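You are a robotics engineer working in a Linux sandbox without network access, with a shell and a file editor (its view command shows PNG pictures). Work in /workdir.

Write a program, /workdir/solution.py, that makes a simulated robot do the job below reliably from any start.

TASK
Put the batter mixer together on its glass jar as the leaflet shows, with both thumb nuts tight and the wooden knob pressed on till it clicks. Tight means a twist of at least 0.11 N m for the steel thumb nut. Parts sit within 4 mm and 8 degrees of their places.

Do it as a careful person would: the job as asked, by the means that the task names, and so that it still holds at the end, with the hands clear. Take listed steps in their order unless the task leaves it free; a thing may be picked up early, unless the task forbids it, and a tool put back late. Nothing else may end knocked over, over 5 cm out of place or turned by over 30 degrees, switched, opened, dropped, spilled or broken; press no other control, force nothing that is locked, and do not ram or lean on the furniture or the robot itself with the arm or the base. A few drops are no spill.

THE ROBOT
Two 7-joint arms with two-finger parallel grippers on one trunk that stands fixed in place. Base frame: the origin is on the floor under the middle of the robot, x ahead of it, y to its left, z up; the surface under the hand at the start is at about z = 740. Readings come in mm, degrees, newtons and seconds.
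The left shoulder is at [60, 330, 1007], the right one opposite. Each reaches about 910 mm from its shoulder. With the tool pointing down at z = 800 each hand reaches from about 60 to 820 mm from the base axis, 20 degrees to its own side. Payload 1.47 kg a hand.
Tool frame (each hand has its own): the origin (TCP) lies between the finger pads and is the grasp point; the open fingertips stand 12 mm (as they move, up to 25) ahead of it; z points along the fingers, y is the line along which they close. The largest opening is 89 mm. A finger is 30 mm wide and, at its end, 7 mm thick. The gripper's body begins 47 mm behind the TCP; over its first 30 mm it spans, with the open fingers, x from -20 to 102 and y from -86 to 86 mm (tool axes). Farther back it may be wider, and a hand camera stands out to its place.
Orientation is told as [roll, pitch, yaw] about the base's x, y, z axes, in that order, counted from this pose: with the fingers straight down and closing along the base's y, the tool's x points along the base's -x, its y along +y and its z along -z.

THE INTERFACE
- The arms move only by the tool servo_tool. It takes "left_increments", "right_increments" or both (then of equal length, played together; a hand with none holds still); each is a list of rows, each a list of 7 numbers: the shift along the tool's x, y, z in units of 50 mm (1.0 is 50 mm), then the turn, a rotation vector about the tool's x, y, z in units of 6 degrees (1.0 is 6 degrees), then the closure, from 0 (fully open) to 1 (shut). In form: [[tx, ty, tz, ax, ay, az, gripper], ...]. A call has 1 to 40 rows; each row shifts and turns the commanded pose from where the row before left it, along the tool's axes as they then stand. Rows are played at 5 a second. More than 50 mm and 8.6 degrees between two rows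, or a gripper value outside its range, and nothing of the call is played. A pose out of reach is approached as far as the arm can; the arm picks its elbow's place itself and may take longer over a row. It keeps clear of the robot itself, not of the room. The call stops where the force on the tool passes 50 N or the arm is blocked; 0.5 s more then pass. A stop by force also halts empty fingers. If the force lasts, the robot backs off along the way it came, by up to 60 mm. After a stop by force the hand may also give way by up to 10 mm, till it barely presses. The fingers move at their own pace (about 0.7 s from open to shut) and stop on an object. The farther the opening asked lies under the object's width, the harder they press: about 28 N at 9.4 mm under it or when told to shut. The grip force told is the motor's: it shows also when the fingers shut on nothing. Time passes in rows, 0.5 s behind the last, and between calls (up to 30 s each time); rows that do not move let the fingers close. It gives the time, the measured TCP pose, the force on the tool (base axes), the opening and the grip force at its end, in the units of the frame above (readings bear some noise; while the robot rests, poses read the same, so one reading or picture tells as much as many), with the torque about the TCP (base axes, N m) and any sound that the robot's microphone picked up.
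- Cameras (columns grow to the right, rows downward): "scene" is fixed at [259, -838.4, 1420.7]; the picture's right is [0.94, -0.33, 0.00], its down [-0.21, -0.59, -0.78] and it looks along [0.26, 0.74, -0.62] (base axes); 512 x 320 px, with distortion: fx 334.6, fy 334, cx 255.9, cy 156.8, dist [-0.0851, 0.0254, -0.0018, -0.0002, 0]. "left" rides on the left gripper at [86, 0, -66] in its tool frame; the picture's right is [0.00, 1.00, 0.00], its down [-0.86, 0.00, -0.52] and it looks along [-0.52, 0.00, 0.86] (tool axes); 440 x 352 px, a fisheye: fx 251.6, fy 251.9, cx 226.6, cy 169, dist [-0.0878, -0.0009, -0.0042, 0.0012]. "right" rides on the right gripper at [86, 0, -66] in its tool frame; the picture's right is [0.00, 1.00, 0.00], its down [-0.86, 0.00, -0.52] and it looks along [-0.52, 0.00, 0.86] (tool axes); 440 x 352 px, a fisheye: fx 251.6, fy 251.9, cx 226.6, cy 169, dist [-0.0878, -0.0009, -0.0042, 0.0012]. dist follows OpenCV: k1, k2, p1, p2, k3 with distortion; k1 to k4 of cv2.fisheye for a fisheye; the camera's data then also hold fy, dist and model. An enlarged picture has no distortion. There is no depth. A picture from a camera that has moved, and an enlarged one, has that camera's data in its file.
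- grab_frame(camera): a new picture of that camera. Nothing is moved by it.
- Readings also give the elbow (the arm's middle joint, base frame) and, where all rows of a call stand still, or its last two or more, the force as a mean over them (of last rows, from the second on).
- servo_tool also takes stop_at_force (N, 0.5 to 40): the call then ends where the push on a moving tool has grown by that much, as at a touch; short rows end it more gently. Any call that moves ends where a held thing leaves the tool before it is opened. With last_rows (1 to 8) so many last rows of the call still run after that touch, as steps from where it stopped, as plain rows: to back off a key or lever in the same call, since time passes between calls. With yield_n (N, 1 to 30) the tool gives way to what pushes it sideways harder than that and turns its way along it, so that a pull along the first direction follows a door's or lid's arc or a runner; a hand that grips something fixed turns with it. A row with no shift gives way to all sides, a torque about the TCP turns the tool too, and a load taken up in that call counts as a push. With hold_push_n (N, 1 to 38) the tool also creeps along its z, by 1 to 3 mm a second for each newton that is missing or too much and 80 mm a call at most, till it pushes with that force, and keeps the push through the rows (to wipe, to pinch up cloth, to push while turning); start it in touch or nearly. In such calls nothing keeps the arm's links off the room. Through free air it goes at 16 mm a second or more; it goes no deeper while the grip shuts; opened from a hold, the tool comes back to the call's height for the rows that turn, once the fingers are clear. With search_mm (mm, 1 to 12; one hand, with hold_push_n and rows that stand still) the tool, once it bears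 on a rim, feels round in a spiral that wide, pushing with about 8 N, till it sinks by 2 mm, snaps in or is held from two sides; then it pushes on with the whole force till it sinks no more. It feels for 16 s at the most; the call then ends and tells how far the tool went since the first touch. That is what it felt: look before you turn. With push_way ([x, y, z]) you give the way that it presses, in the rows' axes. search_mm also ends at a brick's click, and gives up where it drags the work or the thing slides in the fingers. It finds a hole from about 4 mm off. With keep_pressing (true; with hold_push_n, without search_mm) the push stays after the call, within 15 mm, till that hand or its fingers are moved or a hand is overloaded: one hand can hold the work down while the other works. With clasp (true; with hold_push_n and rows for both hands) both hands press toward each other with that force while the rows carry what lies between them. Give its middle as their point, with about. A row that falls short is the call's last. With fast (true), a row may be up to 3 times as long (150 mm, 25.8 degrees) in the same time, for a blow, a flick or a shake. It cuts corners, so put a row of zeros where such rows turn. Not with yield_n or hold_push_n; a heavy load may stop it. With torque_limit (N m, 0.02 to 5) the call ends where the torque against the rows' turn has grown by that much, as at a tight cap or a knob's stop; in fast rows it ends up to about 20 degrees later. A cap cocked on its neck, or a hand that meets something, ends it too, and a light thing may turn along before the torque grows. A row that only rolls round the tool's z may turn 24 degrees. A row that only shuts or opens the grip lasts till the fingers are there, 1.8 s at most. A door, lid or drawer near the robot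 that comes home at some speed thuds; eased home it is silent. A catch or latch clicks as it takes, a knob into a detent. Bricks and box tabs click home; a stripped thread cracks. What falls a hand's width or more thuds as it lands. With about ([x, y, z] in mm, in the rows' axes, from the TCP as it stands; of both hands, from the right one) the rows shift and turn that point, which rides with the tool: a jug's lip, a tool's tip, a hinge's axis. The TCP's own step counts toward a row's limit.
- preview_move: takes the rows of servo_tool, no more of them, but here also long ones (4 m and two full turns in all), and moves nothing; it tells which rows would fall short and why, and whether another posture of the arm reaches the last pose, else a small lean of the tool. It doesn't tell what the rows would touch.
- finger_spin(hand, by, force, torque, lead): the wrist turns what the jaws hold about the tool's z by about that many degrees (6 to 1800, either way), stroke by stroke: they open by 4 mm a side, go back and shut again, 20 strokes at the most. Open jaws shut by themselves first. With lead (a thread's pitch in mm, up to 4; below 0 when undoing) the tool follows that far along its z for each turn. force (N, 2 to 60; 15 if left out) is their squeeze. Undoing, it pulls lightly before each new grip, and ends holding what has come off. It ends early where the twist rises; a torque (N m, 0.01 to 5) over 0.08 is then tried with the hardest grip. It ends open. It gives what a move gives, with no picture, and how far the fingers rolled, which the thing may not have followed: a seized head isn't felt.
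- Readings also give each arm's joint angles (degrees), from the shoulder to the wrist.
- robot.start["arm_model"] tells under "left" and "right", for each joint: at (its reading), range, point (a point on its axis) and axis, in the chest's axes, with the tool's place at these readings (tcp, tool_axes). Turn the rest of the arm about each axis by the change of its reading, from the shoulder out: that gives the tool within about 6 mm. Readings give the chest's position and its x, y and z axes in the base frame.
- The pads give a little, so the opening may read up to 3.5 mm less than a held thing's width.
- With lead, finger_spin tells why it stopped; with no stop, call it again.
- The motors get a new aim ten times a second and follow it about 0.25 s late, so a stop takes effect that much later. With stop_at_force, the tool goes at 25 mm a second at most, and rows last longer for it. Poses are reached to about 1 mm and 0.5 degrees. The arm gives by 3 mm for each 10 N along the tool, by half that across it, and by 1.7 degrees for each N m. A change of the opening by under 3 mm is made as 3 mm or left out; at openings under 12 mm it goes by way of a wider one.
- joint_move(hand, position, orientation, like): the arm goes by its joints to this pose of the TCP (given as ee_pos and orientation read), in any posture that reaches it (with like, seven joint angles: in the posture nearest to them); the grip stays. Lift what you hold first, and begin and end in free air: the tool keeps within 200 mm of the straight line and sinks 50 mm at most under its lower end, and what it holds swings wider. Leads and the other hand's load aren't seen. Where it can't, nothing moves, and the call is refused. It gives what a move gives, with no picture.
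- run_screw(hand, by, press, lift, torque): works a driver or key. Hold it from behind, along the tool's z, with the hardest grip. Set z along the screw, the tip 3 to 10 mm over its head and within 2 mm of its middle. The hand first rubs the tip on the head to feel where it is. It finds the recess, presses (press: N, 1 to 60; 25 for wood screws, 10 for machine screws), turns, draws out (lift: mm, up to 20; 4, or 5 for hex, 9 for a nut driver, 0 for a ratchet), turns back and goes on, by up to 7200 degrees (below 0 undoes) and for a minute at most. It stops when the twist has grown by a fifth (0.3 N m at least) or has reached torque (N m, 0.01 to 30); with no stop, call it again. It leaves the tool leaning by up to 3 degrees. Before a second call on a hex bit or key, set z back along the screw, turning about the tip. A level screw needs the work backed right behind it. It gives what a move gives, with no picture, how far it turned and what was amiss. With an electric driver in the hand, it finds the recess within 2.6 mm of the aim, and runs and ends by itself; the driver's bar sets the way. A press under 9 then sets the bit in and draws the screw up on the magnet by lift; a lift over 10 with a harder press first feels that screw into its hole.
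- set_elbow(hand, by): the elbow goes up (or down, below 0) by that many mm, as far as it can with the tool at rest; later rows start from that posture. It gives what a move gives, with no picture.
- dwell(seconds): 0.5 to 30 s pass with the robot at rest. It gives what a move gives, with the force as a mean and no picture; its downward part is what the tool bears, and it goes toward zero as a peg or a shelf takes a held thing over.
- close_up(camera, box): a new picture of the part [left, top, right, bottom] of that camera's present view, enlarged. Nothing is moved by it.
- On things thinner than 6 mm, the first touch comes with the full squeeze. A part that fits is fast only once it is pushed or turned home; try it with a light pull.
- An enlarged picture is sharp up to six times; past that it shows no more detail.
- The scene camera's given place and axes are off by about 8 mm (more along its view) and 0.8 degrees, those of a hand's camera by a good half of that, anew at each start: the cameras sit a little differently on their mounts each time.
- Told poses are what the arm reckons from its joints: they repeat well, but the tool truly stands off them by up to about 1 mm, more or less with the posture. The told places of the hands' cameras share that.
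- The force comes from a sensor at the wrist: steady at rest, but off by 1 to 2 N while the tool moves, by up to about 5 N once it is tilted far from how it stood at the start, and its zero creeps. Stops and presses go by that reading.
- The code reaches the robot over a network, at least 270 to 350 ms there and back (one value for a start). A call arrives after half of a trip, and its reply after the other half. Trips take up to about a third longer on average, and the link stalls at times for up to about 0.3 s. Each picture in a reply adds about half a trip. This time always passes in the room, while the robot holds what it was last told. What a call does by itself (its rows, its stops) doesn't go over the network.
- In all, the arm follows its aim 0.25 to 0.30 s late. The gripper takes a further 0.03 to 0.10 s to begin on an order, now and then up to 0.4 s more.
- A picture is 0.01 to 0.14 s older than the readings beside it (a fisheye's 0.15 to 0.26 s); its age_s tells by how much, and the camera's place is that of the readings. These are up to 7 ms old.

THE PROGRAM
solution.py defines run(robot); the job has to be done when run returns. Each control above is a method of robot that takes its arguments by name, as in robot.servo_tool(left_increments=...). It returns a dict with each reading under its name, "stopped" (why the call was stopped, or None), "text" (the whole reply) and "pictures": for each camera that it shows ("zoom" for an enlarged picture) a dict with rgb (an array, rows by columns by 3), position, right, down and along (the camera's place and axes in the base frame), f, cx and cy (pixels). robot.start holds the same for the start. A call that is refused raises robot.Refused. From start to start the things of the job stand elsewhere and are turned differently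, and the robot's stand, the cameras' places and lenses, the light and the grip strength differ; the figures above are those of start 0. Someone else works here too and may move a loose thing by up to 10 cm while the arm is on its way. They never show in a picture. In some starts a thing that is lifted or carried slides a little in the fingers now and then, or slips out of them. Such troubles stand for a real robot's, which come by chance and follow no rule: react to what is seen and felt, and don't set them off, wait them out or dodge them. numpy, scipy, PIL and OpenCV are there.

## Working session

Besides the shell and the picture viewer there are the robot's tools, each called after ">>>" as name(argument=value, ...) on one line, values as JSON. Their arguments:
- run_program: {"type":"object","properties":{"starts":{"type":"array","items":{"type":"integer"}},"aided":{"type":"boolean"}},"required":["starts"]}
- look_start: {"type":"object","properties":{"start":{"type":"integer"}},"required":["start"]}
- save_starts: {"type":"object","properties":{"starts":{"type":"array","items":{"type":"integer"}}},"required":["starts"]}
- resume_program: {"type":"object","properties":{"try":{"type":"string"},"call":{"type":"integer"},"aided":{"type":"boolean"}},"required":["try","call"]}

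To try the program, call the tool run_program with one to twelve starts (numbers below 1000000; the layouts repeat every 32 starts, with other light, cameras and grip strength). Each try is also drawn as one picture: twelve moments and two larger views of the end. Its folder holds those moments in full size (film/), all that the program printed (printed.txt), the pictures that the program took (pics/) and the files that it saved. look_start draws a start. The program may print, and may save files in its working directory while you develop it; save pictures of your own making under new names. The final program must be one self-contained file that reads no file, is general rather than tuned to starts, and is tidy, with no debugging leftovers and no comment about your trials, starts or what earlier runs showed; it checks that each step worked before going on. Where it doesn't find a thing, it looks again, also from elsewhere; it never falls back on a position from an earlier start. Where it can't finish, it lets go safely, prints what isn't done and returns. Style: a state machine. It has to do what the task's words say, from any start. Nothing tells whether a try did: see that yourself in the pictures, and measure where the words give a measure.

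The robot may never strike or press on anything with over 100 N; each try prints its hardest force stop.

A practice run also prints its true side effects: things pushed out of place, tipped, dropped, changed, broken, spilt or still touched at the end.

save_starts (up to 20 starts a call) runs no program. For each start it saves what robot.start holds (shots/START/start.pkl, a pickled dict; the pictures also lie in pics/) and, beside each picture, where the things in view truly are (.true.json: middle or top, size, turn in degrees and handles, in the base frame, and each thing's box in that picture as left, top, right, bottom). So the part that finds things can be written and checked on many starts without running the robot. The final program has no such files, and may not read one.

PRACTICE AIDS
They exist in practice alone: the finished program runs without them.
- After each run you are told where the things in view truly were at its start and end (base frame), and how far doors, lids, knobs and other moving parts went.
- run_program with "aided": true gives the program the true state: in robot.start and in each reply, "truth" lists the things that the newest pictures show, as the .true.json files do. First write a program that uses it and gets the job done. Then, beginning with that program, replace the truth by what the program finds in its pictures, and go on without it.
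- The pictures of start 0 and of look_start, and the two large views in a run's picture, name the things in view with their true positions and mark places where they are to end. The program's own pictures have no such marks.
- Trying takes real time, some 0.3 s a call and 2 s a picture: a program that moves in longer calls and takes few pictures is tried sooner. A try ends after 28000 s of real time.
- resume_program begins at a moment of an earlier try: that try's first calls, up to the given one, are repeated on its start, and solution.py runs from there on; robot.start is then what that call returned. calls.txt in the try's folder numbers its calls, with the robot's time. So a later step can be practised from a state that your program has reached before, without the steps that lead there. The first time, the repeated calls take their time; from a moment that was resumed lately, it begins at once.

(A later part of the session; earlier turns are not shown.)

```bash
cd /workdir && cat src/00_head.py src/10_geometry.py src/20_shape.py src/25_parts.py
```

```text
import collections
import contextlib
import functools
import itertools
import operator

import cv2
import numpy as np
from scipy.spatial import cKDTree
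from scipy.spatial.transform import Rotation


# ---------------------------------------------------------------- geometry

X, Y, Z = np.eye(3)
first = operator.itemgetter(0)


def unit(v):
    v = np.asarray(v, float)
    return v / (np.linalg.norm(v, axis=-1, keepdims=True) + 1e-12)


def norm(v):
    return float(np.linalg.norm(v))


def turn(axis, degrees):
    """Rotation matrix about an axis."""
    return cv2.Rodrigues(unit(axis) * np.radians(degrees))[0]


def rotvec(R):
    """Rotation vector of a matrix, in degrees."""
    return Rotation.from_matrix(R).as_rotvec(degrees=True)


def pose(p=(0, 0, 0), R=np.eye(3)):
    T = np.eye(4)
    T[:3, :3], T[:3, 3] = R, p
    return T


def inv(T):
    return pose(-T[:3, :3].T @ T[:3, 3], T[:3, :3].T)


def apply(T, points):
    return np.asarray(points, float) @ T[:3, :3].T + T[:3, 3]


def shifted(T, by):
    return pose(T[:3, 3] + by, T[:3, :3])


def frame(z, x=X):
    """Rotation with this z axis and its x axis as near to x as can be."""
    z = unit(z)
    y = np.cross(z, x)
    y = unit(y if norm(y) > 1e-6 else np.cross(z, np.roll(x, 1)))
    return np.column_stack([np.cross(y, z), y, z])


def heading(degrees):
    return np.array([np.cos(np.radians(degrees)), np.sin(np.radians(degrees)), 0.0])


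def bearing(v):
    return float(np.degrees(np.arctan2(v[1], v[0])))


def angle(a, b):
    return float(np.degrees(np.arccos(np.clip(unit(a) @ unit(b), -1, 1))))


def wrap(degrees, period=360.0):
    return (degrees + period / 2) % period - period / 2


def downward(side, lean=0.0):
    """Tool pointing down, its camera towards the bearing `side` and its fingers leaning that way."""
    return frame(-Z, heading(side)) @ turn(Y, lean)


def turn_between(A, B):
    """Degrees by which two poses are turned against each other."""
    return float(np.degrees(np.arccos(np.clip(((A[:3, :3] * B[:3, :3]).sum() - 1) / 2, -1, 1))))


def between(A, B, count):
    """Poses in equal steps along the straight way from A, ending with B."""
    shift, spin = B[:3, 3] - A[:3, 3], rotvec(A[:3, :3].T @ B[:3, :3])
    return [pose(A[:3, 3] + share * shift, A[:3, :3] @ turn(spin, share * norm(spin)))
            for share in np.arange(1, count + 1) / count]


# ---------------------------------------------------------------- shapes

def ring(radius, z, at=(0, 0), n=40, phase=0.0):
    a = np.radians(phase) + np.arange(n) * 2 * np.pi / n
    return np.column_stack([at[0] + radius * np.cos(a), at[1] + radius * np.sin(a), np.full(n, float(z))])


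def square(side, z, at=(0, 0)):
    return ring(side / 2 ** 0.5, z, at, 4, 45)


def slot(x0, x1, radius, z):
    """Outline of a bar along x with round ends."""
    a = np.radians(np.linspace(-90, 90, 13))
    end = np.column_stack([radius * np.cos(a), radius * np.sin(a), np.zeros(13)])
    return np.vstack([end + [x1, 0, z], -end + [x0, 0, z]])


def teeth(count, root, tip, root_width, tip_width, z, phase=0.0):
    foot = (root ** 2 - root_width ** 2 / 4) ** 0.5
    tooth = np.array([[foot, -root_width / 2, z], [tip, -tip_width / 2, z],
                      [tip, tip_width / 2, z], [foot, root_width / 2, z]])
    return np.vstack([tooth @ turn(Z, phase + 360 * i / count).T for i in range(count)])


class Shape:
    """A rigid thing as triangles, which hide, and points on the edges that a camera may see.

    Each edge point has the edge's direction and the normals of the two faces that meet there.
    A sharp edge shows whenever one of them faces the camera, any other only as an outline.
    """

    def __init__(self, step):
        self.step = step
        self.triangles = np.zeros((0, 3, 3))
        self.edges = np.zeros((0, 4, 3))
        self.sharp = np.zeros(0, bool)

    def middle(self):
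        return self.edges[:, 0].mean(0)

    def _edges(self, starts, ends, normals, others, sharp):
        for a, b, n, m, s in zip(starts, ends, normals, others, np.broadcast_to(sharp, len(starts))):
            count = max(1, round(norm(b - a) / self.step))
            rows = [[a + (b - a) * (i + 0.5) / count, unit(b - a), n, m] for i in range(count)]
            self.edges = np.concatenate([self.edges, rows])
            self.sharp = np.r_[self.sharp, [s] * count]

    def solid(self, rings, smooth=False, caps=(True, True)):
        """Add the body spanned by these rings; a cap that is False is buried in another body."""
        rings = np.array(rings)
        ahead = np.roll(rings, -1, axis=1)
        axis = unit(np.cross(rings[0], ahead[0]).sum(0))
        sides = unit(np.cross(ahead[:-1] - rings[:-1], rings[1:] - rings[:-1]))
        faces = [np.broadcast_to(-axis, rings[0].shape), *sides, np.broadcast_to(axis, rings[0].shape)]
        for i in range(len(rings)):
            if (i > 0 or caps[0]) and (i < len(rings) - 1 or caps[1]):
                self._edges(rings[i], ahead[i], faces[i], faces[i + 1], (faces[i] * faces[i + 1]).sum(1) < 0.93)
        for i, side in enumerate(sides):
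            self._edges(rings[i], rings[i + 1], side, np.roll(side, 1, axis=0), not smooth)
            self._faces(rings[i], ahead[i], ahead[i + 1])
            self._faces(rings[i], ahead[i + 1], rings[i + 1])
        self._faces(ahead[0], rings[0], rings[0].mean(0))
        self._faces(rings[-1], ahead[-1], rings[-1].mean(0))
        return self

    def _faces(self, *corners):
        self.triangles = np.concatenate([self.triangles, np.stack(np.broadcast_arrays(*corners), axis=1)])

    def round(self, profile, at=(0, 0), n=24, caps=(True, True)):
        """Add a turned body from (radius, z) pairs."""
        return self.solid([ring(r, z, at, n) for r, z in profile], True, caps)

    def wire(self, path, radius):
        for a, b in zip(path[:-1], path[1:]):
            T = pose(a, frame(b - a))
            self.solid([apply(T, ring(radius, z, n=8)) for z in (0, norm(b - a))], True, (False, False))
        return self

    def hole(self, outline, normal=Z):
        """Add the mouth of a hole in a flat face."""
        normals = np.broadcast_to(normal, outline.shape)
        self._edges(outline, np.roll(outline, -1, axis=0), normals, normals, True)
        return self

    def outline(self, eye):
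        """Indices of the edge points that face an eye, given in the shape's frame."""
        look = unit(eye - self.edges[:, 0])
        a, b = (look * self.edges[:, 2]).sum(1), (look * self.edges[:, 3]).sum(1)
        shown = np.where(self.sharp, np.maximum(a, b) > 0.02, a * b < 0)
        return np.flatnonzero(shown & (np.abs((look * self.edges[:, 1]).sum(1)) < 0.95))

    def hides(self, eye, points):
        """Which points, given in the shape's frame, lie behind it as seen from the eye."""
        a, b, c = (self.triangles - eye).transpose(1, 0, 2)
        normal = np.cross(b - a, c - a)
        depth = (normal * a).sum(1)
        front = depth < 0
        a, b, c, normal, depth = a[front], b[front], c[front], normal[front], depth[front]
        rays = points - eye
        inside = (rays @ np.cross(a, b).T <= 0) & (rays @ np.cross(b, c).T <= 0) & (rays @ np.cross(c, a).T <= 0)
        short = rays - 0.6 * unit(rays)
        return (inside & (short @ normal.T < depth)).any(1)


# ---------------------------------------------------------------- the kit (mm)
# Each part has its origin in the middle of its underside and z along the way it goes on.
# The jar and the plate share their x and y: the bridge runs along x, the beaters stand at -y.

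SHAFTS = ((-26, -16), (26, -16))
POSTS = ((-50, 9), (50, 9))
AXLE = (0, 9)
JAR_HEIGHT, SOCKET_TOP, SOCKET_FLOOR = 110, 24, 8
PLATE_TOP, SPACER_TOP, AXLE_TOP, STUD_TOP = 6, 19, 28, 40
BRIDGE_THICK, NUT_THICK, GEAR_THICK = 8, 14, 12
HUB_TOP, RED_TOP = 38, 54
CRANK_ARM, CRANK_THICK, CRANK_PIN_TOP = 23, 14, 30
BEATER_LENGTH, KNOB_HEIGHT, NUT_WIDTH, NUT_COLLAR, THREAD_PITCH = 126, 36, 26.1, 4, 1.0
BRASS_TEETH, BRASS_PHASE, RED_TEETH, RED_PHASE = 14, 7.7, 28, 3.8
BOARD_THICK, BOARD_HALF = 12, np.array([170, 430])
LEAFLET_WIDTH, LEAFLET_HEIGHT, LEAFLET_LEAN = 420, 297, 27


def jar_shape():
    shape = Shape(2.5)
    for at in SHAFTS:
        shape.round([(8, 6), (8, SOCKET_TOP)], at, caps=(False, True)).hole(ring(5.2, SOCKET_TOP, at, 20))
    for radius, z in ((60.9, JAR_HEIGHT), (55.8, JAR_HEIGHT), (61.7, 7.5)):
        shape.hole(ring(radius, z, n=64))
    return shape


def beater_shape():
    shape = Shape(2).round([(1, 0), (2.9, 2), (2.9, 18)], n=12, caps=(True, False))
    shape.round([(4.4, 18), (4.4, 107.2)], n=12)
    shape.solid([square(5.9, 107.2), square(5.9, 121.3), square(2.4, BEATER_LENGTH)], caps=(False, True))
    loop = np.array([[3.8, 0, 21.5], [14, 0, 23.6], [18.6, 0, 27], [20.1, 0, 31.7], [20.1, 0, 59.2], [3.8, 0, 80]])
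    for quarter in range(4):
        shape.wire(loop @ turn(Z, 90 * quarter).T, 1.35)
    return shape


def plate_shape():
    shape = Shape(2.5).solid([ring(63, 0), ring(63, PLATE_TOP)], True)
    for at in SHAFTS:
        shape.hole(ring(4.8, PLATE_TOP, at, 20))
    for at in POSTS:
        shape.round([(7, PLATE_TOP), (7, SPACER_TOP)], at, 20, (False, True))
        shape.round([(3, SPACER_TOP), (3, STUD_TOP - 1.5), (2, STUD_TOP)], at, 12, (False, True))
    return shape.round([(5, PLATE_TOP), (5, AXLE_TOP - 1.5), (3.5, AXLE_TOP)], AXLE, 16, (False, True))


def brass_shape():
    shape = Shape(1.2).solid([teeth(BRASS_TEETH, 10.5, 12.7, 2.7, 1.2, z, BRASS_PHASE) for z in (0, GEAR_THICK)], True)
    return shape.hole(square(6.8, GEAR_THICK)).hole(square(6.8, 0), -Z)


def red_shape():
    shape = Shape(1.8).solid([teeth(RED_TEETH, 22.6, 24.7, 3.1, 1.3, z, RED_PHASE) for z in (0, GEAR_THICK)], True)
    shape.round([(9, GEAR_THICK), (9, HUB_TOP - 1.2), (8, HUB_TOP)], n=32, caps=(False, True))
    return shape.solid([square(10, HUB_TOP), square(10, RED_TOP - 3), square(7, RED_TOP)], caps=(False, True))


def bridge_shape():
    shape = Shape(2).solid([slot(-48.8, 48.8, 14, z) for z in (0, BRIDGE_THICK)], True)
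    for x, _ in POSTS:
        shape.hole(ring(3.55, BRIDGE_THICK, (x, 0), 16))
    return shape.hole(ring(9.6, BRIDGE_THICK, n=32))


def nut_shape():
    shape = Shape(1.2).solid([ring(13.5, z, n=12) for z in (NUT_COLLAR, NUT_THICK)])
    shape.round([(7, 0), (7, NUT_COLLAR)], caps=(True, False))
    return shape.hole(ring(3.83, NUT_THICK, n=12)).hole(ring(3.83, 0, n=12), -Z)


def crank_shape():
    shape = Shape(1.5).solid([slot(-23.9, 23.9, 11, z) for z in (0, CRANK_THICK)], True)
    shape.hole(square(10.25, CRANK_THICK, (-CRANK_ARM, 0)))
    return shape.round([(3, CRANK_THICK), (3, CRANK_PIN_TOP - 1.2), (2, CRANK_PIN_TOP)], (CRANK_ARM, 0), 16, (False, True))


def knob_shape():
    return Shape(1.5).round([(9, 0), (9, 17), (12.5, 21), (12.5, 31), (8, KNOB_HEIGHT)], n=32)


def stand_shape():
    return Shape(1.5).round([(12, 0), (12, 16)], n=32).hole(ring(4.6, 16, n=16))


def rails_shape():
    """The two rails on which the bridge is laid out, in the bridge's frame."""
    shape = Shape(2)
    for x in (-28, 28):
        shape.solid([square(1, z) * [5, 36, 1] + [x, 0, 0] for z in (-8, 0)])
    return shape


def drum(radius):
    """A gear's wheel without its teeth."""
    return Shape(1.5).round([(radius, 0), (radius, GEAR_THICK)], n=32)


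def attitudes(tilts, bearings, spins=(0,)):
    """Rotations that tip z by each tilt towards each of so many bearings, after each spin about z."""
    return [turn(Z, 360 * i / bearings) @ turn(Y, tilt) @ turn(Z, spin)
            for tilt in tilts for i in range(bearings if tilt % 180 else 1) for spin in spins]


class Kind:
    """What is known of one kind of part.

    core: height of its middle on its own axis. lies: the ways in which it is looked for.
    plain: its shape as seen from afar. phases, spins: turns about its axis for a first and a last fit.
    bulk: points that its edges leave out.
    """

    def __init__(self, name, shape, colour, core, lies, plain=None, phases=(0,), spins=(0,), bulk=()):
        self.name, self.shape, self.colour, self.lies = name, shape, colour, lies
        self.plain, self.phases, self.spins = plain or shape, phases, spins
        self.core = np.array([0.0, 0.0, core])
        points = np.vstack([shape.edges[:, 0], *bulk])
        self.cloud = points[np.unique(np.round(points / 2.5), axis=0, return_index=True)[1]]
        self.radius = float(np.linalg.norm(self.cloud - self.core, axis=1).max())


@functools.cache
def kit():
    level = attitudes([0], 1, range(0, 360, 6))
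    any_side = attitudes([0, 180], 1) + attitudes([20, 160], 8) + attitudes([40, 60, 80, 100, 120, 140], 18)
    one_side = attitudes([0], 1) + attitudes([20], 8) + attitudes([40, 60, 85], 18)
    brass_pitch, red_pitch = 360 / BRASS_TEETH, 360 / RED_TEETH
    kinds = [
        Kind("jar", jar_shape(), "green", 12, level, bulk=[ring(61, z, n=64) for z in range(15, JAR_HEIGHT, 8)]),
        Kind("plate", plate_shape(), "grey", 6, level,
             bulk=[ring(r, PLATE_TOP, n=r) for r in range(8, 60, 8)] + [ring(55, -5.5)]),
        Kind("red gear", red_shape(), "red", 9, one_side, drum(23.7).round([(9, GEAR_THICK), (9, HUB_TOP)]),
             np.arange(3) * red_pitch / 3, np.arange(7) * red_pitch),
        Kind("bridge", bridge_shape(), "green", 4, level[:30]),
        Kind("crank", crank_shape(), "green", 9,
             [turn(Z, yaw) @ turn(Y, tilt) for yaw in range(0, 360, 10) for tilt in (0, 22, -22)]),
        Kind("brass gear", brass_shape(), "yellow", 6, one_side, drum(12),
             np.arange(4) * brass_pitch / 4, np.arange(7) * brass_pitch),
        Kind("beater", beater_shape(), "grey", 63, attitudes([92, 106], 72, (0, 45)), spins=range(0, 90, 15)),
        Kind("thumb nut", nut_shape(), "grey", 8, any_side, spins=range(0, 30, 6)),
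        Kind("knob", knob_shape(), "wood", 20,
             attitudes([0, 180], 1) + attitudes([25], 8) + attitudes([50, 80, 110], 24)),
        Kind("stand", stand_shape(), "wood", 12, level[:1]),
        Kind("rails", rails_shape(), None, -4, ()),
    ]
    return {kind.name: kind for kind in kinds}
```

```bash
cd /workdir && cat src/30_vision.py src/35_survey.py
```

```text
# ---------------------------------------------------------------- vision

def camera_pose(picture):
    R = np.column_stack([picture["right"], picture["down"], picture["along"]])
    return pose(picture["position"], frame(R[:, 2], R[:, 0]))


def lens_project(lens, q):
    """Pixels of points, given in the camera's frame, through a picture's lens."""
    x, y = q[..., 0] / q[..., 2], q[..., 1] / q[..., 2]
    if lens.get("model") == "fisheye":
        r = np.hypot(x, y) + 1e-9
        t = np.arctan(r)
        scale = t * (1 + sum(k * t ** (2 * i + 2) for i, k in enumerate(lens["dist"]))) / r
        x, y = x * scale, y * scale
    return np.stack([lens["cx"] + lens["f"] * x, lens["cy"] + lens.get("fy", lens["f"]) * y], axis=-1)


def sample(image, pixels):
    pixels = np.asarray(pixels, np.float32)
    return cv2.remap(image, pixels[..., 0], pixels[..., 1], cv2.INTER_LINEAR, borderMode=cv2.BORDER_REPLICATE)


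def tones(rgb):
    """Brightness, red against green and yellow against blue, on a scale that shadows only shift."""
    log = np.log(cv2.GaussianBlur(rgb.astype(np.float32), (0, 0), 0.9) + 20)
    return log @ np.float32([[0.33, 0.9, 0.5], [0.33, -0.9, 0.5], [0.33, 0, -1]])


def slopes(tone):
    dx, dy = cv2.Sobel(tone, cv2.CV_32F, 1, 0, scale=0.125), cv2.Sobel(tone, cv2.CV_32F, 0, 1, scale=0.125)
    return dx, dy, float(np.median(np.sqrt((dx ** 2 + dy ** 2).sum(2))))


def edge_maps(tone, spread):
    """For each of eight directions, from 0 to 1, whether an edge lies across it within `spread` pixels."""
    dx, dy, grain = slopes(tone)
    total = (dx ** 2 + dy ** 2).sum(2) + 1e-12
    disc = cv2.getStructuringElement(cv2.MORPH_ELLIPSE, (2 * spread + 1,) * 2)
    maps = []
    for a in np.arange(8, dtype=np.float32) * np.float32(np.pi / 8):
        across = ((dx * np.cos(a) + dy * np.sin(a)) ** 2).sum(2)
        strength = across / (across + min(0.008 + 2.5 * grain, 0.035) ** 2) * (across / total) ** 3
        maps.append(cv2.GaussianBlur(cv2.dilate(strength, disc), (0, 0), 0.4 + 0.5 * spread))
    return np.array(maps)


def stencil(pixels, normals, count):
    """(direction, row, column) of some edge points, picked so that no one direction outweighs the rest."""
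    ways = np.round(np.arctan2(normals[:, 1], normals[:, 0]) / (np.pi / 8)).astype(int) % 8
    share = np.cumsum(np.bincount(ways, minlength=8)[ways] ** -0.5)
    picked = np.searchsorted(share, (np.arange(count) + 0.5) / count * share[-1])
    return np.column_stack([ways[picked], np.round(pixels[picked, ::-1]).astype(int)])


def slide(maps, points, height, width):
    """Mean of the maps under a stencil, for each shift of it over a window."""
    total = np.zeros((height, width), np.uint16)
    for layer, row, column in points:
        total += maps[layer, row:row + height, column:column + width]
    return total / np.float32(255 * len(points))


class View:
    """An enlarged picture with the place of its camera, and the things that are in the way."""

    def __init__(self, picture, name, told, correction, screens=()):
        self.name, self.rgb = name, picture["rgb"]
        self.lens = {key: picture[key] for key in ("f", "cx", "cy")}
        self.told, self.screens = told, list(screens)
        self.camera = self.told @ correction
        self.tone = tones(self.rgb)
        self.dx, self.dy, self.grain = slopes(self.tone)

    @property
    def eye(self):
        return self.camera[:3, 3]

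    def project(self, points):
        return lens_project(self.lens, apply(inv(self.camera), points))

    def ray(self, pixel):
        pixel = np.asarray(pixel, float)
        flat = (pixel - [self.lens["cx"], self.lens["cy"]]) / self.lens["f"]
        return unit(np.concatenate([flat, np.ones(flat.shape[:-1] + (1,))], axis=-1) @ self.camera[:3, :3].T)

    def on_level(self, pixel, z):
        ray = self.ray(pixel)
        return self.eye + ray * (z - self.eye[2]) / ray[..., 2:]

    def scale(self, point):
        """Pixels per millimetre at a point."""
        return self.lens["f"] / apply(inv(self.camera), point)[2]

    def inside(self, pixels, margin=3):
        return ((pixels > margin) & (pixels < np.array(self.rgb.shape[1::-1]) - 1 - margin)).all(-1)

    def visible(self, shape, T):
        """Edge points of a shape at T that this view shows: places, pixels and normals in the picture."""
        eye = apply(inv(T), self.eye)
        edges = shape.edges[shape.outline(eye)]
        edges = edges[~shape.hides(eye, edges[:, 0])]
        points = apply(T, edges[:, 0])
        keep = self.inside(self.project(points))
        for screen, at in self.screens:
            if screen is not shape or norm(at[:3, 3] - T[:3, 3]) > 20:
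                keep &= ~screen.hides(apply(inv(at), self.eye), apply(inv(at), points))
        points, along = points[keep], edges[keep, 1] @ T[:3, :3].T
        pixels = self.project(points)
        tangents = unit(self.project(points + 0.1 * along) - pixels)
        return points, pixels, tangents[:, ::-1] * [1, -1]

    def edge_profile(self, pixels, normals, reach):
        """Strength of the picture's edges across each normal, at whole pixels from -reach to reach."""
        steps = np.arange(-reach, reach + 1)[None, :, None]
        at = pixels[:, None] + steps * normals[:, None]
        side = normals[:, None, ::-1] * [1.2, -1.2]
        dx = (sample(self.dx, at - side) + sample(self.dx, at + side)) / 2
        dy = (sample(self.dy, at - side) + sample(self.dy, at + side)) / 2
        nx, ny = normals[:, 0, None, None], normals[:, 1, None, None]
        across, along = ((dx * nx + dy * ny) ** 2).sum(2), ((dy * nx - dx * ny) ** 2).sum(2)
        return np.sqrt(across) * (across / (across + along + 1e-12)) ** 2

    def match(self, pixels, normals, reach):
        """Offset along each normal to the likeliest edge within reach, and the trust in it."""
        steps = int(np.ceil(reach)) + 2
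        profile = self.edge_profile(pixels, normals, steps)
        left, middle, right = profile[:, :-2], profile[:, 1:-1], profile[:, 2:]
        offsets = np.arange(1 - steps, steps) + 0.5 * (right - left) / np.maximum(2 * middle - left - right, 1e-9)
        trust = middle ** 2 / (middle ** 2 + (0.008 + 2.5 * self.grain) ** 2) * (middle > left) * (middle >= right)
        best = (trust * np.sqrt(middle) * np.exp(-(np.minimum(np.abs(offsets), 99) / reach) ** 2)).argmax(1)
        rows = np.arange(len(best))
        return np.clip(offsets[rows, best], -steps, steps), trust[rows, best]


def twist(step, about):
    """Small motion from (shift, turn in radians) about a point."""
    R = cv2.Rodrigues(np.array(step[3:], float))[0]
    return pose(about + step[:3] - R @ about, R)


def edge_terms(view, shape, T, reach):
    """Misfit in mm of the visible edge points, their weights, the points and the misfit's direction."""
    points, pixels, normals = view.visible(shape, T)
    if len(points) < 4:
        return np.zeros(0), np.zeros(0), np.zeros((0, 3)), np.zeros((0, 3))
    scale = view.scale(T[:3, 3])
    reach = max(reach * scale, 1.6)
    offsets, trust = view.match(pixels, normals, reach)
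    local = apply(inv(view.camera), points)
    slope = np.column_stack([normals, -(normals * local[:, :2]).sum(1) / local[:, 2]])
    slope = slope * (view.lens["f"] / local[:, 2:] / scale) @ view.camera[:3, :3].T
    return offsets / scale, trust / (1 + (offsets / (0.5 * reach)) ** 2) ** 2, points, slope


def agreement(views, shape, T):
    """Share of the visible edge points that lie on an edge of the pictures."""
    hits = []
    for view in views:
        _, pixels, normals = view.visible(shape, T)
        if len(pixels):
            offsets, trust = view.match(pixels, normals, 2.5)
            hits.append(trust * np.exp(-(offsets / max(1.2, 0.25 * view.scale(T[:3, 3]))) ** 2))
    hits = np.concatenate(hits or [[]])
    return float(hits.sum() / (len(hits) + 10))


class Prior:
    """What is known of a pose T beforehand: six spreads, in mm and degrees, along and about the axes of `about`."""

    def __init__(self, T, spread, about=None):
        self.T, self.spread, self.about = T, np.array(spread, float), T if about is None else about

    def terms(self, T):
        """Firmness of the prior, and the motion about its point that would bring T onto it."""
        axes, point, move = np.kron(np.eye(2), self.about[:3, :3]), self.about[:3, 3], self.T @ inv(T)
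        firm = axes @ np.diag(np.r_[self.spread[:3], np.radians(self.spread[3:])] ** -2.0) @ axes.T
        return firm, np.r_[apply(move, point) - point, np.radians(rotvec(move[:3, :3]))]


def refine(views, shape, T, reaches=(2, 1.4, 1, 0.7, 0.5, 0.4), prior=None):
    """Pose at which a shape lies on the edges of the views."""
    for reach in reaches:
        pivot = apply(T, shape.middle) if prior is None else prior.about[:3, 3]
        H, g = np.diag([0.3] * 3 + [60.0] * 3) / reach ** 2, np.zeros(6)
        for view in views:
            misfit, weight, points, slope = edge_terms(view, shape, T, reach)
            J = np.hstack([slope, np.cross(points - pivot, slope)])
            weight = weight * 0.3 / max(0.15, reach / 2) ** 2
            H, g = H + J.T @ (J * weight[:, None]), g + J.T @ (weight * misfit)
        if prior is not None:
            firm, off = prior.terms(T)
            H, g = H + firm, g + firm @ off
        T = twist(np.linalg.solve(H, g), pivot) @ T
    return T


def sweep(views, shape, core, rotations, centre, span, keep, axes=np.eye(3)):
    """The best few of the poses with these rotations whose core lies within span of centre, along three axes."""
    pitch = max(0.7, float(np.prod(span) / 700) ** (1 / 3))
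    grid = list(itertools.product(*[np.arange(-(s // pitch), s // pitch + 1) * pitch for s in span])) @ axes.T
    sheets = []
    for view in views:
        zoom = min(1.0, 1.5 / pitch / view.scale(centre))
        tone = cv2.resize(view.tone, None, fx=zoom, fy=zoom, interpolation=cv2.INTER_AREA)
        moves = np.round((view.project(centre + grid) - view.project(centre)) * zoom).astype(int)
        pad = int(np.abs(moves).max()) + 1
        maps = np.pad(edge_maps(tone, 1), ((0, 0), (pad, pad + 1), (pad, pad + 1)), constant_values=0.1)
        sheets.append((view, zoom, pad, (maps * 255).astype(np.uint8), moves + pad))
    found = []
    for R in rotations:
        T, score = pose(centre - R @ core, R), np.zeros(len(grid))
        for view, zoom, pad, maps, moves in sheets:
            _, pixels, normals = view.visible(shape, T)
            if len(pixels) > 10:
                fit = slide(maps, stencil((pixels + 0.5) * zoom - 0.5, normals, 80), 2 * pad + 1, 2 * pad + 1)
                score += fit[moves[:, 1], moves[:, 0]]
        found.append((score.max(), shifted(T, grid[score.argmax()])))
    return [T for _, T in sorted(found, key=lambda f: -f[0])[:keep]]


def best_fit(views, shape, starts, **options):
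    """(agreement, pose) of the best of the fits from several starts."""
    fits = [refine(views, shape, T, **options) for T in starts]
    return max(((agreement(views, shape, T), T) for T in fits), key=first)


def best_spin(views, kind, T):
    """Fit from a pose that is right but for the turn about the part's axis."""
    turned = [T @ pose(R=turn(Z, spin)) for spin in kind.spins]
    turned.sort(key=lambda S: -agreement(views, kind.shape, S))
    return best_fit(views, kind.shape, turned[:4], reaches=(0.8, 0.6, 0.5, 0.4, 0.3))


def track(views, kind, prior, reach=2.0, turns=(np.eye(3),)):
    """(agreement, pose) of a part that is within `reach` of where it is expected, after one of some turns."""
    starts = [prior.T @ pose(R=R) for R in turns]
    return best_fit(views, kind.shape, starts, reaches=np.geomspace(reach, 0.35, 7), prior=prior)


def recognise(views, kind, centre, span):
    """(agreement, pose) of a part that lies anyhow near a place."""
    rotations = [R @ turn(Z, phase) for R in kind.lies for phase in kind.phases]
    starts = sweep(views, kind.shape, kind.core, rotations, centre, span, 8)
    fits = [best_fit(views, kind.shape, [T], reaches=(3, 2, 2, 1.5, 1, 1, 0.7)) for T in starts]
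    fits.sort(key=lambda fit: -fit[0])
    return max((best_spin(views, kind, T) for _, T in fits[:2]), key=first)


def identify(views, kind, centre, span=(14, 14, 16)):
    """As recognise, but one of the board's wooden stands does not pass for the knob."""
    score, T = recognise(views, kind, centre, span)
    if kind.name == "knob":
        score -= 2 * max(0, recognise(views, kit()["stand"], centre, span)[0] - score)
    return score, T


def track_held(view, kind, expected, pads):
    """(agreement, pose) of a part in the jaws, where it may have slid along the pads or swung about them."""
    score, T = track([view], kind, Prior(expected, (0.5, 0.15, 0.4, 0.15, 1, 1), pads))
    swings = [turn(pads[:3, 1], swing) @ expected[:3, :3] for swing in range(-40, 41, 4)]
    pivot = apply(inv(expected), pads[:3, 3])
    starts = sweep([view], kind.shape, pivot, swings, pads[:3, 3], (12, 0, 16), 3, pads[:3, :3])
    slid = max((track([view], kind, Prior(S, (2, 0.15, 2, 0.15, 4, 1), pads)) for S in [T, *starts]), key=first)
    return slid if slid[0] > 1.1 * score else (score, T)


def calibrate(views, kind, seen):
    """The camera's true place on its mount, as a correction, from many views of one thing at rest.

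    seen: the pose that the thing seems to have in each view.
    """
    shape, T, correction = kind.shape, seen[0], inv(views[0].told) @ views[0].camera
    size = 12 + 3 * len(views)
    firm = np.r_[[1e-3] * 3, [1] * 3, [4.0 ** -2] * 3, [0.008 ** -2] * 3, [0.25 ** -2] * (size - 12)]
    strays = np.array([apply(T, kind.core) - apply(S, kind.core) for S in seen])
    for reach in (2, 2, 1.5, 1, 0.7, 0.5, 0.5, 0.4):
        H = np.diag(firm)
        g = -firm * np.r_[np.zeros(6), correction[:3, 3], np.radians(rotvec(correction[:3, :3])), strays.ravel()]
        for i, view in enumerate(views):
            view.camera = shifted(view.told @ correction, strays[i])
            misfit, weight, points, slope = edge_terms(view, shape, T, reach)
            R, J = view.camera[:3, :3], np.zeros((len(misfit), size))
            J[:, :12] = np.hstack([slope, np.cross(points - T[:3, 3], slope), -slope @ R, -np.cross(points - view.eye, slope) @ R])
            J[:, 12 + 3 * i:15 + 3 * i] = -slope
            weight = weight * 0.3 / max(0.15, reach / 2) ** 2
            H, g = H + J.T @ (J * weight[:, None]), g + J.T @ (weight * misfit)
        step = np.linalg.solve(H, g)
        T, correction = twist(step[:6], T[:3, 3]) @ T, correction @ twist(step[6:12], np.zeros(3))
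        strays += step[12:].reshape(-1, 3)
    return correction, T, float(np.abs(strays).max())


# ---------------------------------------------------------------- the table from above

MAP_CORNER, MAP_SIZE, MAP_PAD = np.array([110.0, -660.0]), (800, 1320), 80
TILE_HALF = 160


def ramp(value, low, high):
    return np.clip((value - low) / (high - low), 0, 1)


def colour_evidence(colour, tone, wood):
    """From 0 to 1, how well each pixel has that colour, judged against the wood's."""
    red, yellow = tone[..., 1] - wood[1], tone[..., 2] - wood[2]
    not_green = ramp(red, -0.45, -0.3)
    if colour == "red":
        return ramp(red - 0.3 * np.maximum(yellow, 0), 0.12, 0.35)
    if colour == "green":
        return ramp(-red, 0.25, 0.45)
    if colour == "yellow":
        return ramp(yellow - 1.2 * red, 0.12, 0.4) * not_green
    if colour == "grey":
        return ramp(-yellow, 0.06, 0.22) * not_green * ramp(-red, -0.1, 0)
    return ramp(yellow, -0.25, -0.1) * ramp(-np.abs(red), -0.25, -0.15) * ramp(-yellow, -0.6, -0.4)


def map_xy():
    """The xy of the map's cells. It has a cell a millimetre, rows along x."""
    return np.moveaxis(np.mgrid[:MAP_SIZE[0], :MAP_SIZE[1]], 0, -1) + MAP_CORNER


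def footprint(points, margin):
    """The map's cells that lie under some points, or within a margin of them."""
    hull = cv2.convexHull(np.round(points[:, :2] - MAP_CORNER).astype(np.int32)[:, ::-1].copy())
    cells = cv2.fillConvexPoly(np.zeros(MAP_SIZE, np.uint8), hull, 1)
    return cv2.polylines(cells, [hull], True, 1, 2 * margin) > 0


@functools.cache
def top_stencils(kind):
    """For each way that a part may lie: its edge points from above, points inside it and points round it."""
    stencils = []
    for R in kind.lies:
        shape, T = kind.plain, pose(-R @ kind.core, R)
        eye = apply(inv(T), [0.01, 0.02, 400])
        edges = shape.edges[shape.outline(eye)]
        edges = edges[~shape.hides(eye, edges[:, 0])]
        points, along = apply(T, edges[:, 0]), edges[:, 1] @ R.T
        low = np.abs(points[:, 2]) < 24
        parts = [stencil(points[low][:, [1, 0]] + MAP_PAD, along[low][:, :2] * [1, -1], 60)]
        body = np.zeros((2 * MAP_PAD, 2 * MAP_PAD), np.uint8)
        for corners in np.round(apply(T, shape.triangles)[..., [1, 0]] + MAP_PAD).astype(np.int32):
            cv2.fillConvexPoly(body, corners, 1)
        depth, away = cv2.distanceTransform(body, cv2.DIST_L2, 3), cv2.distanceTransform(1 - body, cv2.DIST_L2, 3)
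        for layer, cells, count in ((8, depth > 2, 20), (9, (away > 7) & (away < 9), 10)):
            cells = np.argwhere(cells)
            cells = cells[np.linspace(0, len(cells) - 1, count).astype(int)]
            parts.append(np.column_stack([np.full(count, layer), cells]))
        stencils.append(parts)
    return stencils


class Survey:
    """Pictures of the table, each of the tile round an (x, y), and where in them things seem to lie."""

    def __init__(self, views, table):
        self.views, self.table = views, table
        self.level = table + 22
        self.wood = {name: np.median([np.median(view.tone[::8, ::8], axis=(0, 1))
                                      for view in views.values() if view.name == name], axis=0)
                     for name in {view.name for view in views.values()}}

    def flats(self, z):
        """For each tile: its view, its slice of the map, its tones at that height and which of them it shows."""
        for tile, view in self.views.items():
            low = np.maximum(np.array(tile) - TILE_HALF - MAP_CORNER, 0).astype(int)
            high = np.minimum(np.array(tile) + TILE_HALF - MAP_CORNER, MAP_SIZE).astype(int)
            part = np.s_[low[0]:high[0], low[1]:high[1]]
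            xy = np.moveaxis(np.mgrid[part], 0, -1) + MAP_CORNER
            pixels = view.project(np.dstack([xy, np.full(xy.shape[:2], z)]))
            yield view, part, sample(view.tone, pixels), view.inside(pixels, 1)

    def colour_map(self, colour, z):
        evidence = np.zeros(MAP_SIZE, np.float32)
        for view, part, tone, seen in self.flats(z):
            evidence[part] = np.maximum(evidence[part], colour_evidence(colour, tone, self.wood[view.name]) * seen)
        return evidence

    def edge_map(self, z, spread):
        edges = np.zeros((8, *MAP_SIZE), np.float32)
        for _, part, tone, seen in self.flats(z):
            edges[(slice(None), *part)] = np.maximum(edges[(slice(None), *part)], edge_maps(tone, spread) * seen)
        return edges

    def edges(self):
        return self.edge_map(self.level, 1)

    def spots(self, kind, allowed):
        """The places where a kind of part may lie, as (score, xy, rotation), the likeliest first."""
        colour = self.colour_map(kind.colour, self.level)
        maps = np.concatenate([self.edges, [cv2.dilate(colour, np.ones((3, 3))), 1 - colour * (kind.colour != "wood")]])
        maps = np.pad((maps * 255).astype(np.uint8), ((0, 0), (MAP_PAD, MAP_PAD), (MAP_PAD, MAP_PAD)))
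        left, top, width, height = cv2.boundingRect(allowed.astype(np.uint8))
        best, which = np.zeros((height, width), np.float32), np.zeros((height, width), int)
        for i, parts in enumerate(top_stencils(kind)):
            edge, inside, around = (slide(maps[:, top:, left:], points, height, width) for points in parts)
            score = edge * (0.3 + 0.7 * inside) * (0.6 + 0.4 * around)
            which[score > best] = i
            best = np.maximum(best, score)
        best *= allowed[top:top + height, left:left + width]
        while best.max() > 0:
            row, column = np.unravel_index(best.argmax(), best.shape)
            yield float(best[row, column]), MAP_CORNER + [top + row, left + column], kind.lies[which[row, column]]
            cv2.circle(best, (int(column), int(row)), int(max(20, 0.55 * kind.radius)), 0, -1)

    def examine(self, kind, spot):
        """A spot of a small part, judged again by fitting the part's shape to it."""
        score, xy, _ = spot
        view = self.views[min(self.views, key=lambda tile: np.abs(xy - tile).max())]
        fit, T = identify([view], kind, np.array([*xy, self.level]), (12, 12, 0))
        return 0.3 * score + 0.7 * fit, apply(T, kind.core)[:2], T[:3, :3]

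    def board(self, jar):
        """Pose of the top of the board on which the jar stands."""
        top = self.table + BOARD_THICK
        shape, reach = Shape(8).hole(square(2, 0) * [*BOARD_HALF, 1]), 140
        pad = int(norm(BOARD_HALF)) + reach
        maps = np.pad((self.edge_map(top, 3) * 255).astype(np.uint8), ((0, 0), (pad, pad), (pad, pad)))
        found = []
        for yaw in np.arange(-15, 15.1, 0.5):
            R = turn(Z, yaw)
            cells = (shape.edges[:, 0] @ R.T)[:, :2] + jar[:2] - MAP_CORNER + pad - reach
            points = stencil(cells[:, ::-1], (shape.edges[:, 1] @ R.T)[:, :2] * [1, -1], 250)
            score = cv2.GaussianBlur(slide(maps, points, 2 * reach, 2 * reach), (0, 0), 2)
            shift = np.array(np.unravel_index(score.argmax(), score.shape)) - reach
            found.append((score.max(), pose([*(jar[:2] + shift), top], R)))
        T = max(found, key=first)[1]
        return refine(list(self.views.values()), shape, T, (4, 3, 2, 1.5), Prior(T, [5, 5, 0.1, 0.01, 0.01, 1]))

    def leaflet(self, board):
        """Pose of the leaflet behind the board, from the middle of its lower edge with x up the sheet, or None."""
        paper = (self.colour_map("grey", self.table) > 0.5).astype(np.uint8)
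        paper = cv2.morphologyEx(paper, cv2.MORPH_OPEN, np.ones((13, 13)))
        local = (map_xy() - board[:2, 3]) @ board[:2, :2]
        paper[(local[..., 0] < BOARD_HALF[0] - 20) | (np.abs(local[..., 1]) > BOARD_HALF[1])] = 0
        count, labels, stats, _ = cv2.connectedComponentsWithStats(paper)
        wide = [i for i in range(1, count) if stats[i, cv2.CC_STAT_WIDTH] > 150]
        if not wide:
            return None
        hull = cv2.convexHull(np.argwhere(np.isin(labels, wide)).astype(np.int32))
        hull = cv2.approxPolyDP(hull, 5, True)[:, 0] + MAP_CORNER
        sides = [(a, b) for a, b in zip(hull, np.roll(hull, -1, axis=0)) if abs(b[1] - a[1]) > 150]
        if not sides:
            return None
        a, b = sorted(min(sides, key=lambda side: side[0][0] + side[1][0]), key=lambda end: end[1])
        T = pose([*(a + b) / 2, self.table], turn(Z, bearing(b - a) - 90) @ turn(Y, LEAFLET_LEAN - 90))
        grid = np.array([[[up, along, 0] for up in range(5, 80, 5)] for along in range(-450, 451)])
        white = np.zeros(grid.shape[:2])
        for view in self.views.values():
            pixels = view.project(apply(T, grid))
            evidence = colour_evidence("grey", sample(view.tone, pixels), self.wood[view.name])
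            white = np.maximum(white, evidence * view.inside(pixels))
        T = T @ pose([0, np.convolve(white.mean(1), np.ones(LEAFLET_WIDTH), "same").argmax() - 450, 0])
        shape = Shape(6).hole((square(1, 0) + [0.5, 0, 0]) * [LEAFLET_HEIGHT, LEAFLET_WIDTH, 1])
        return refine(list(self.views.values()), shape, T, (10, 8, 6, 4, 3, 2), Prior(T, [3, 20, 6, 2, 0.3, 1]))
```

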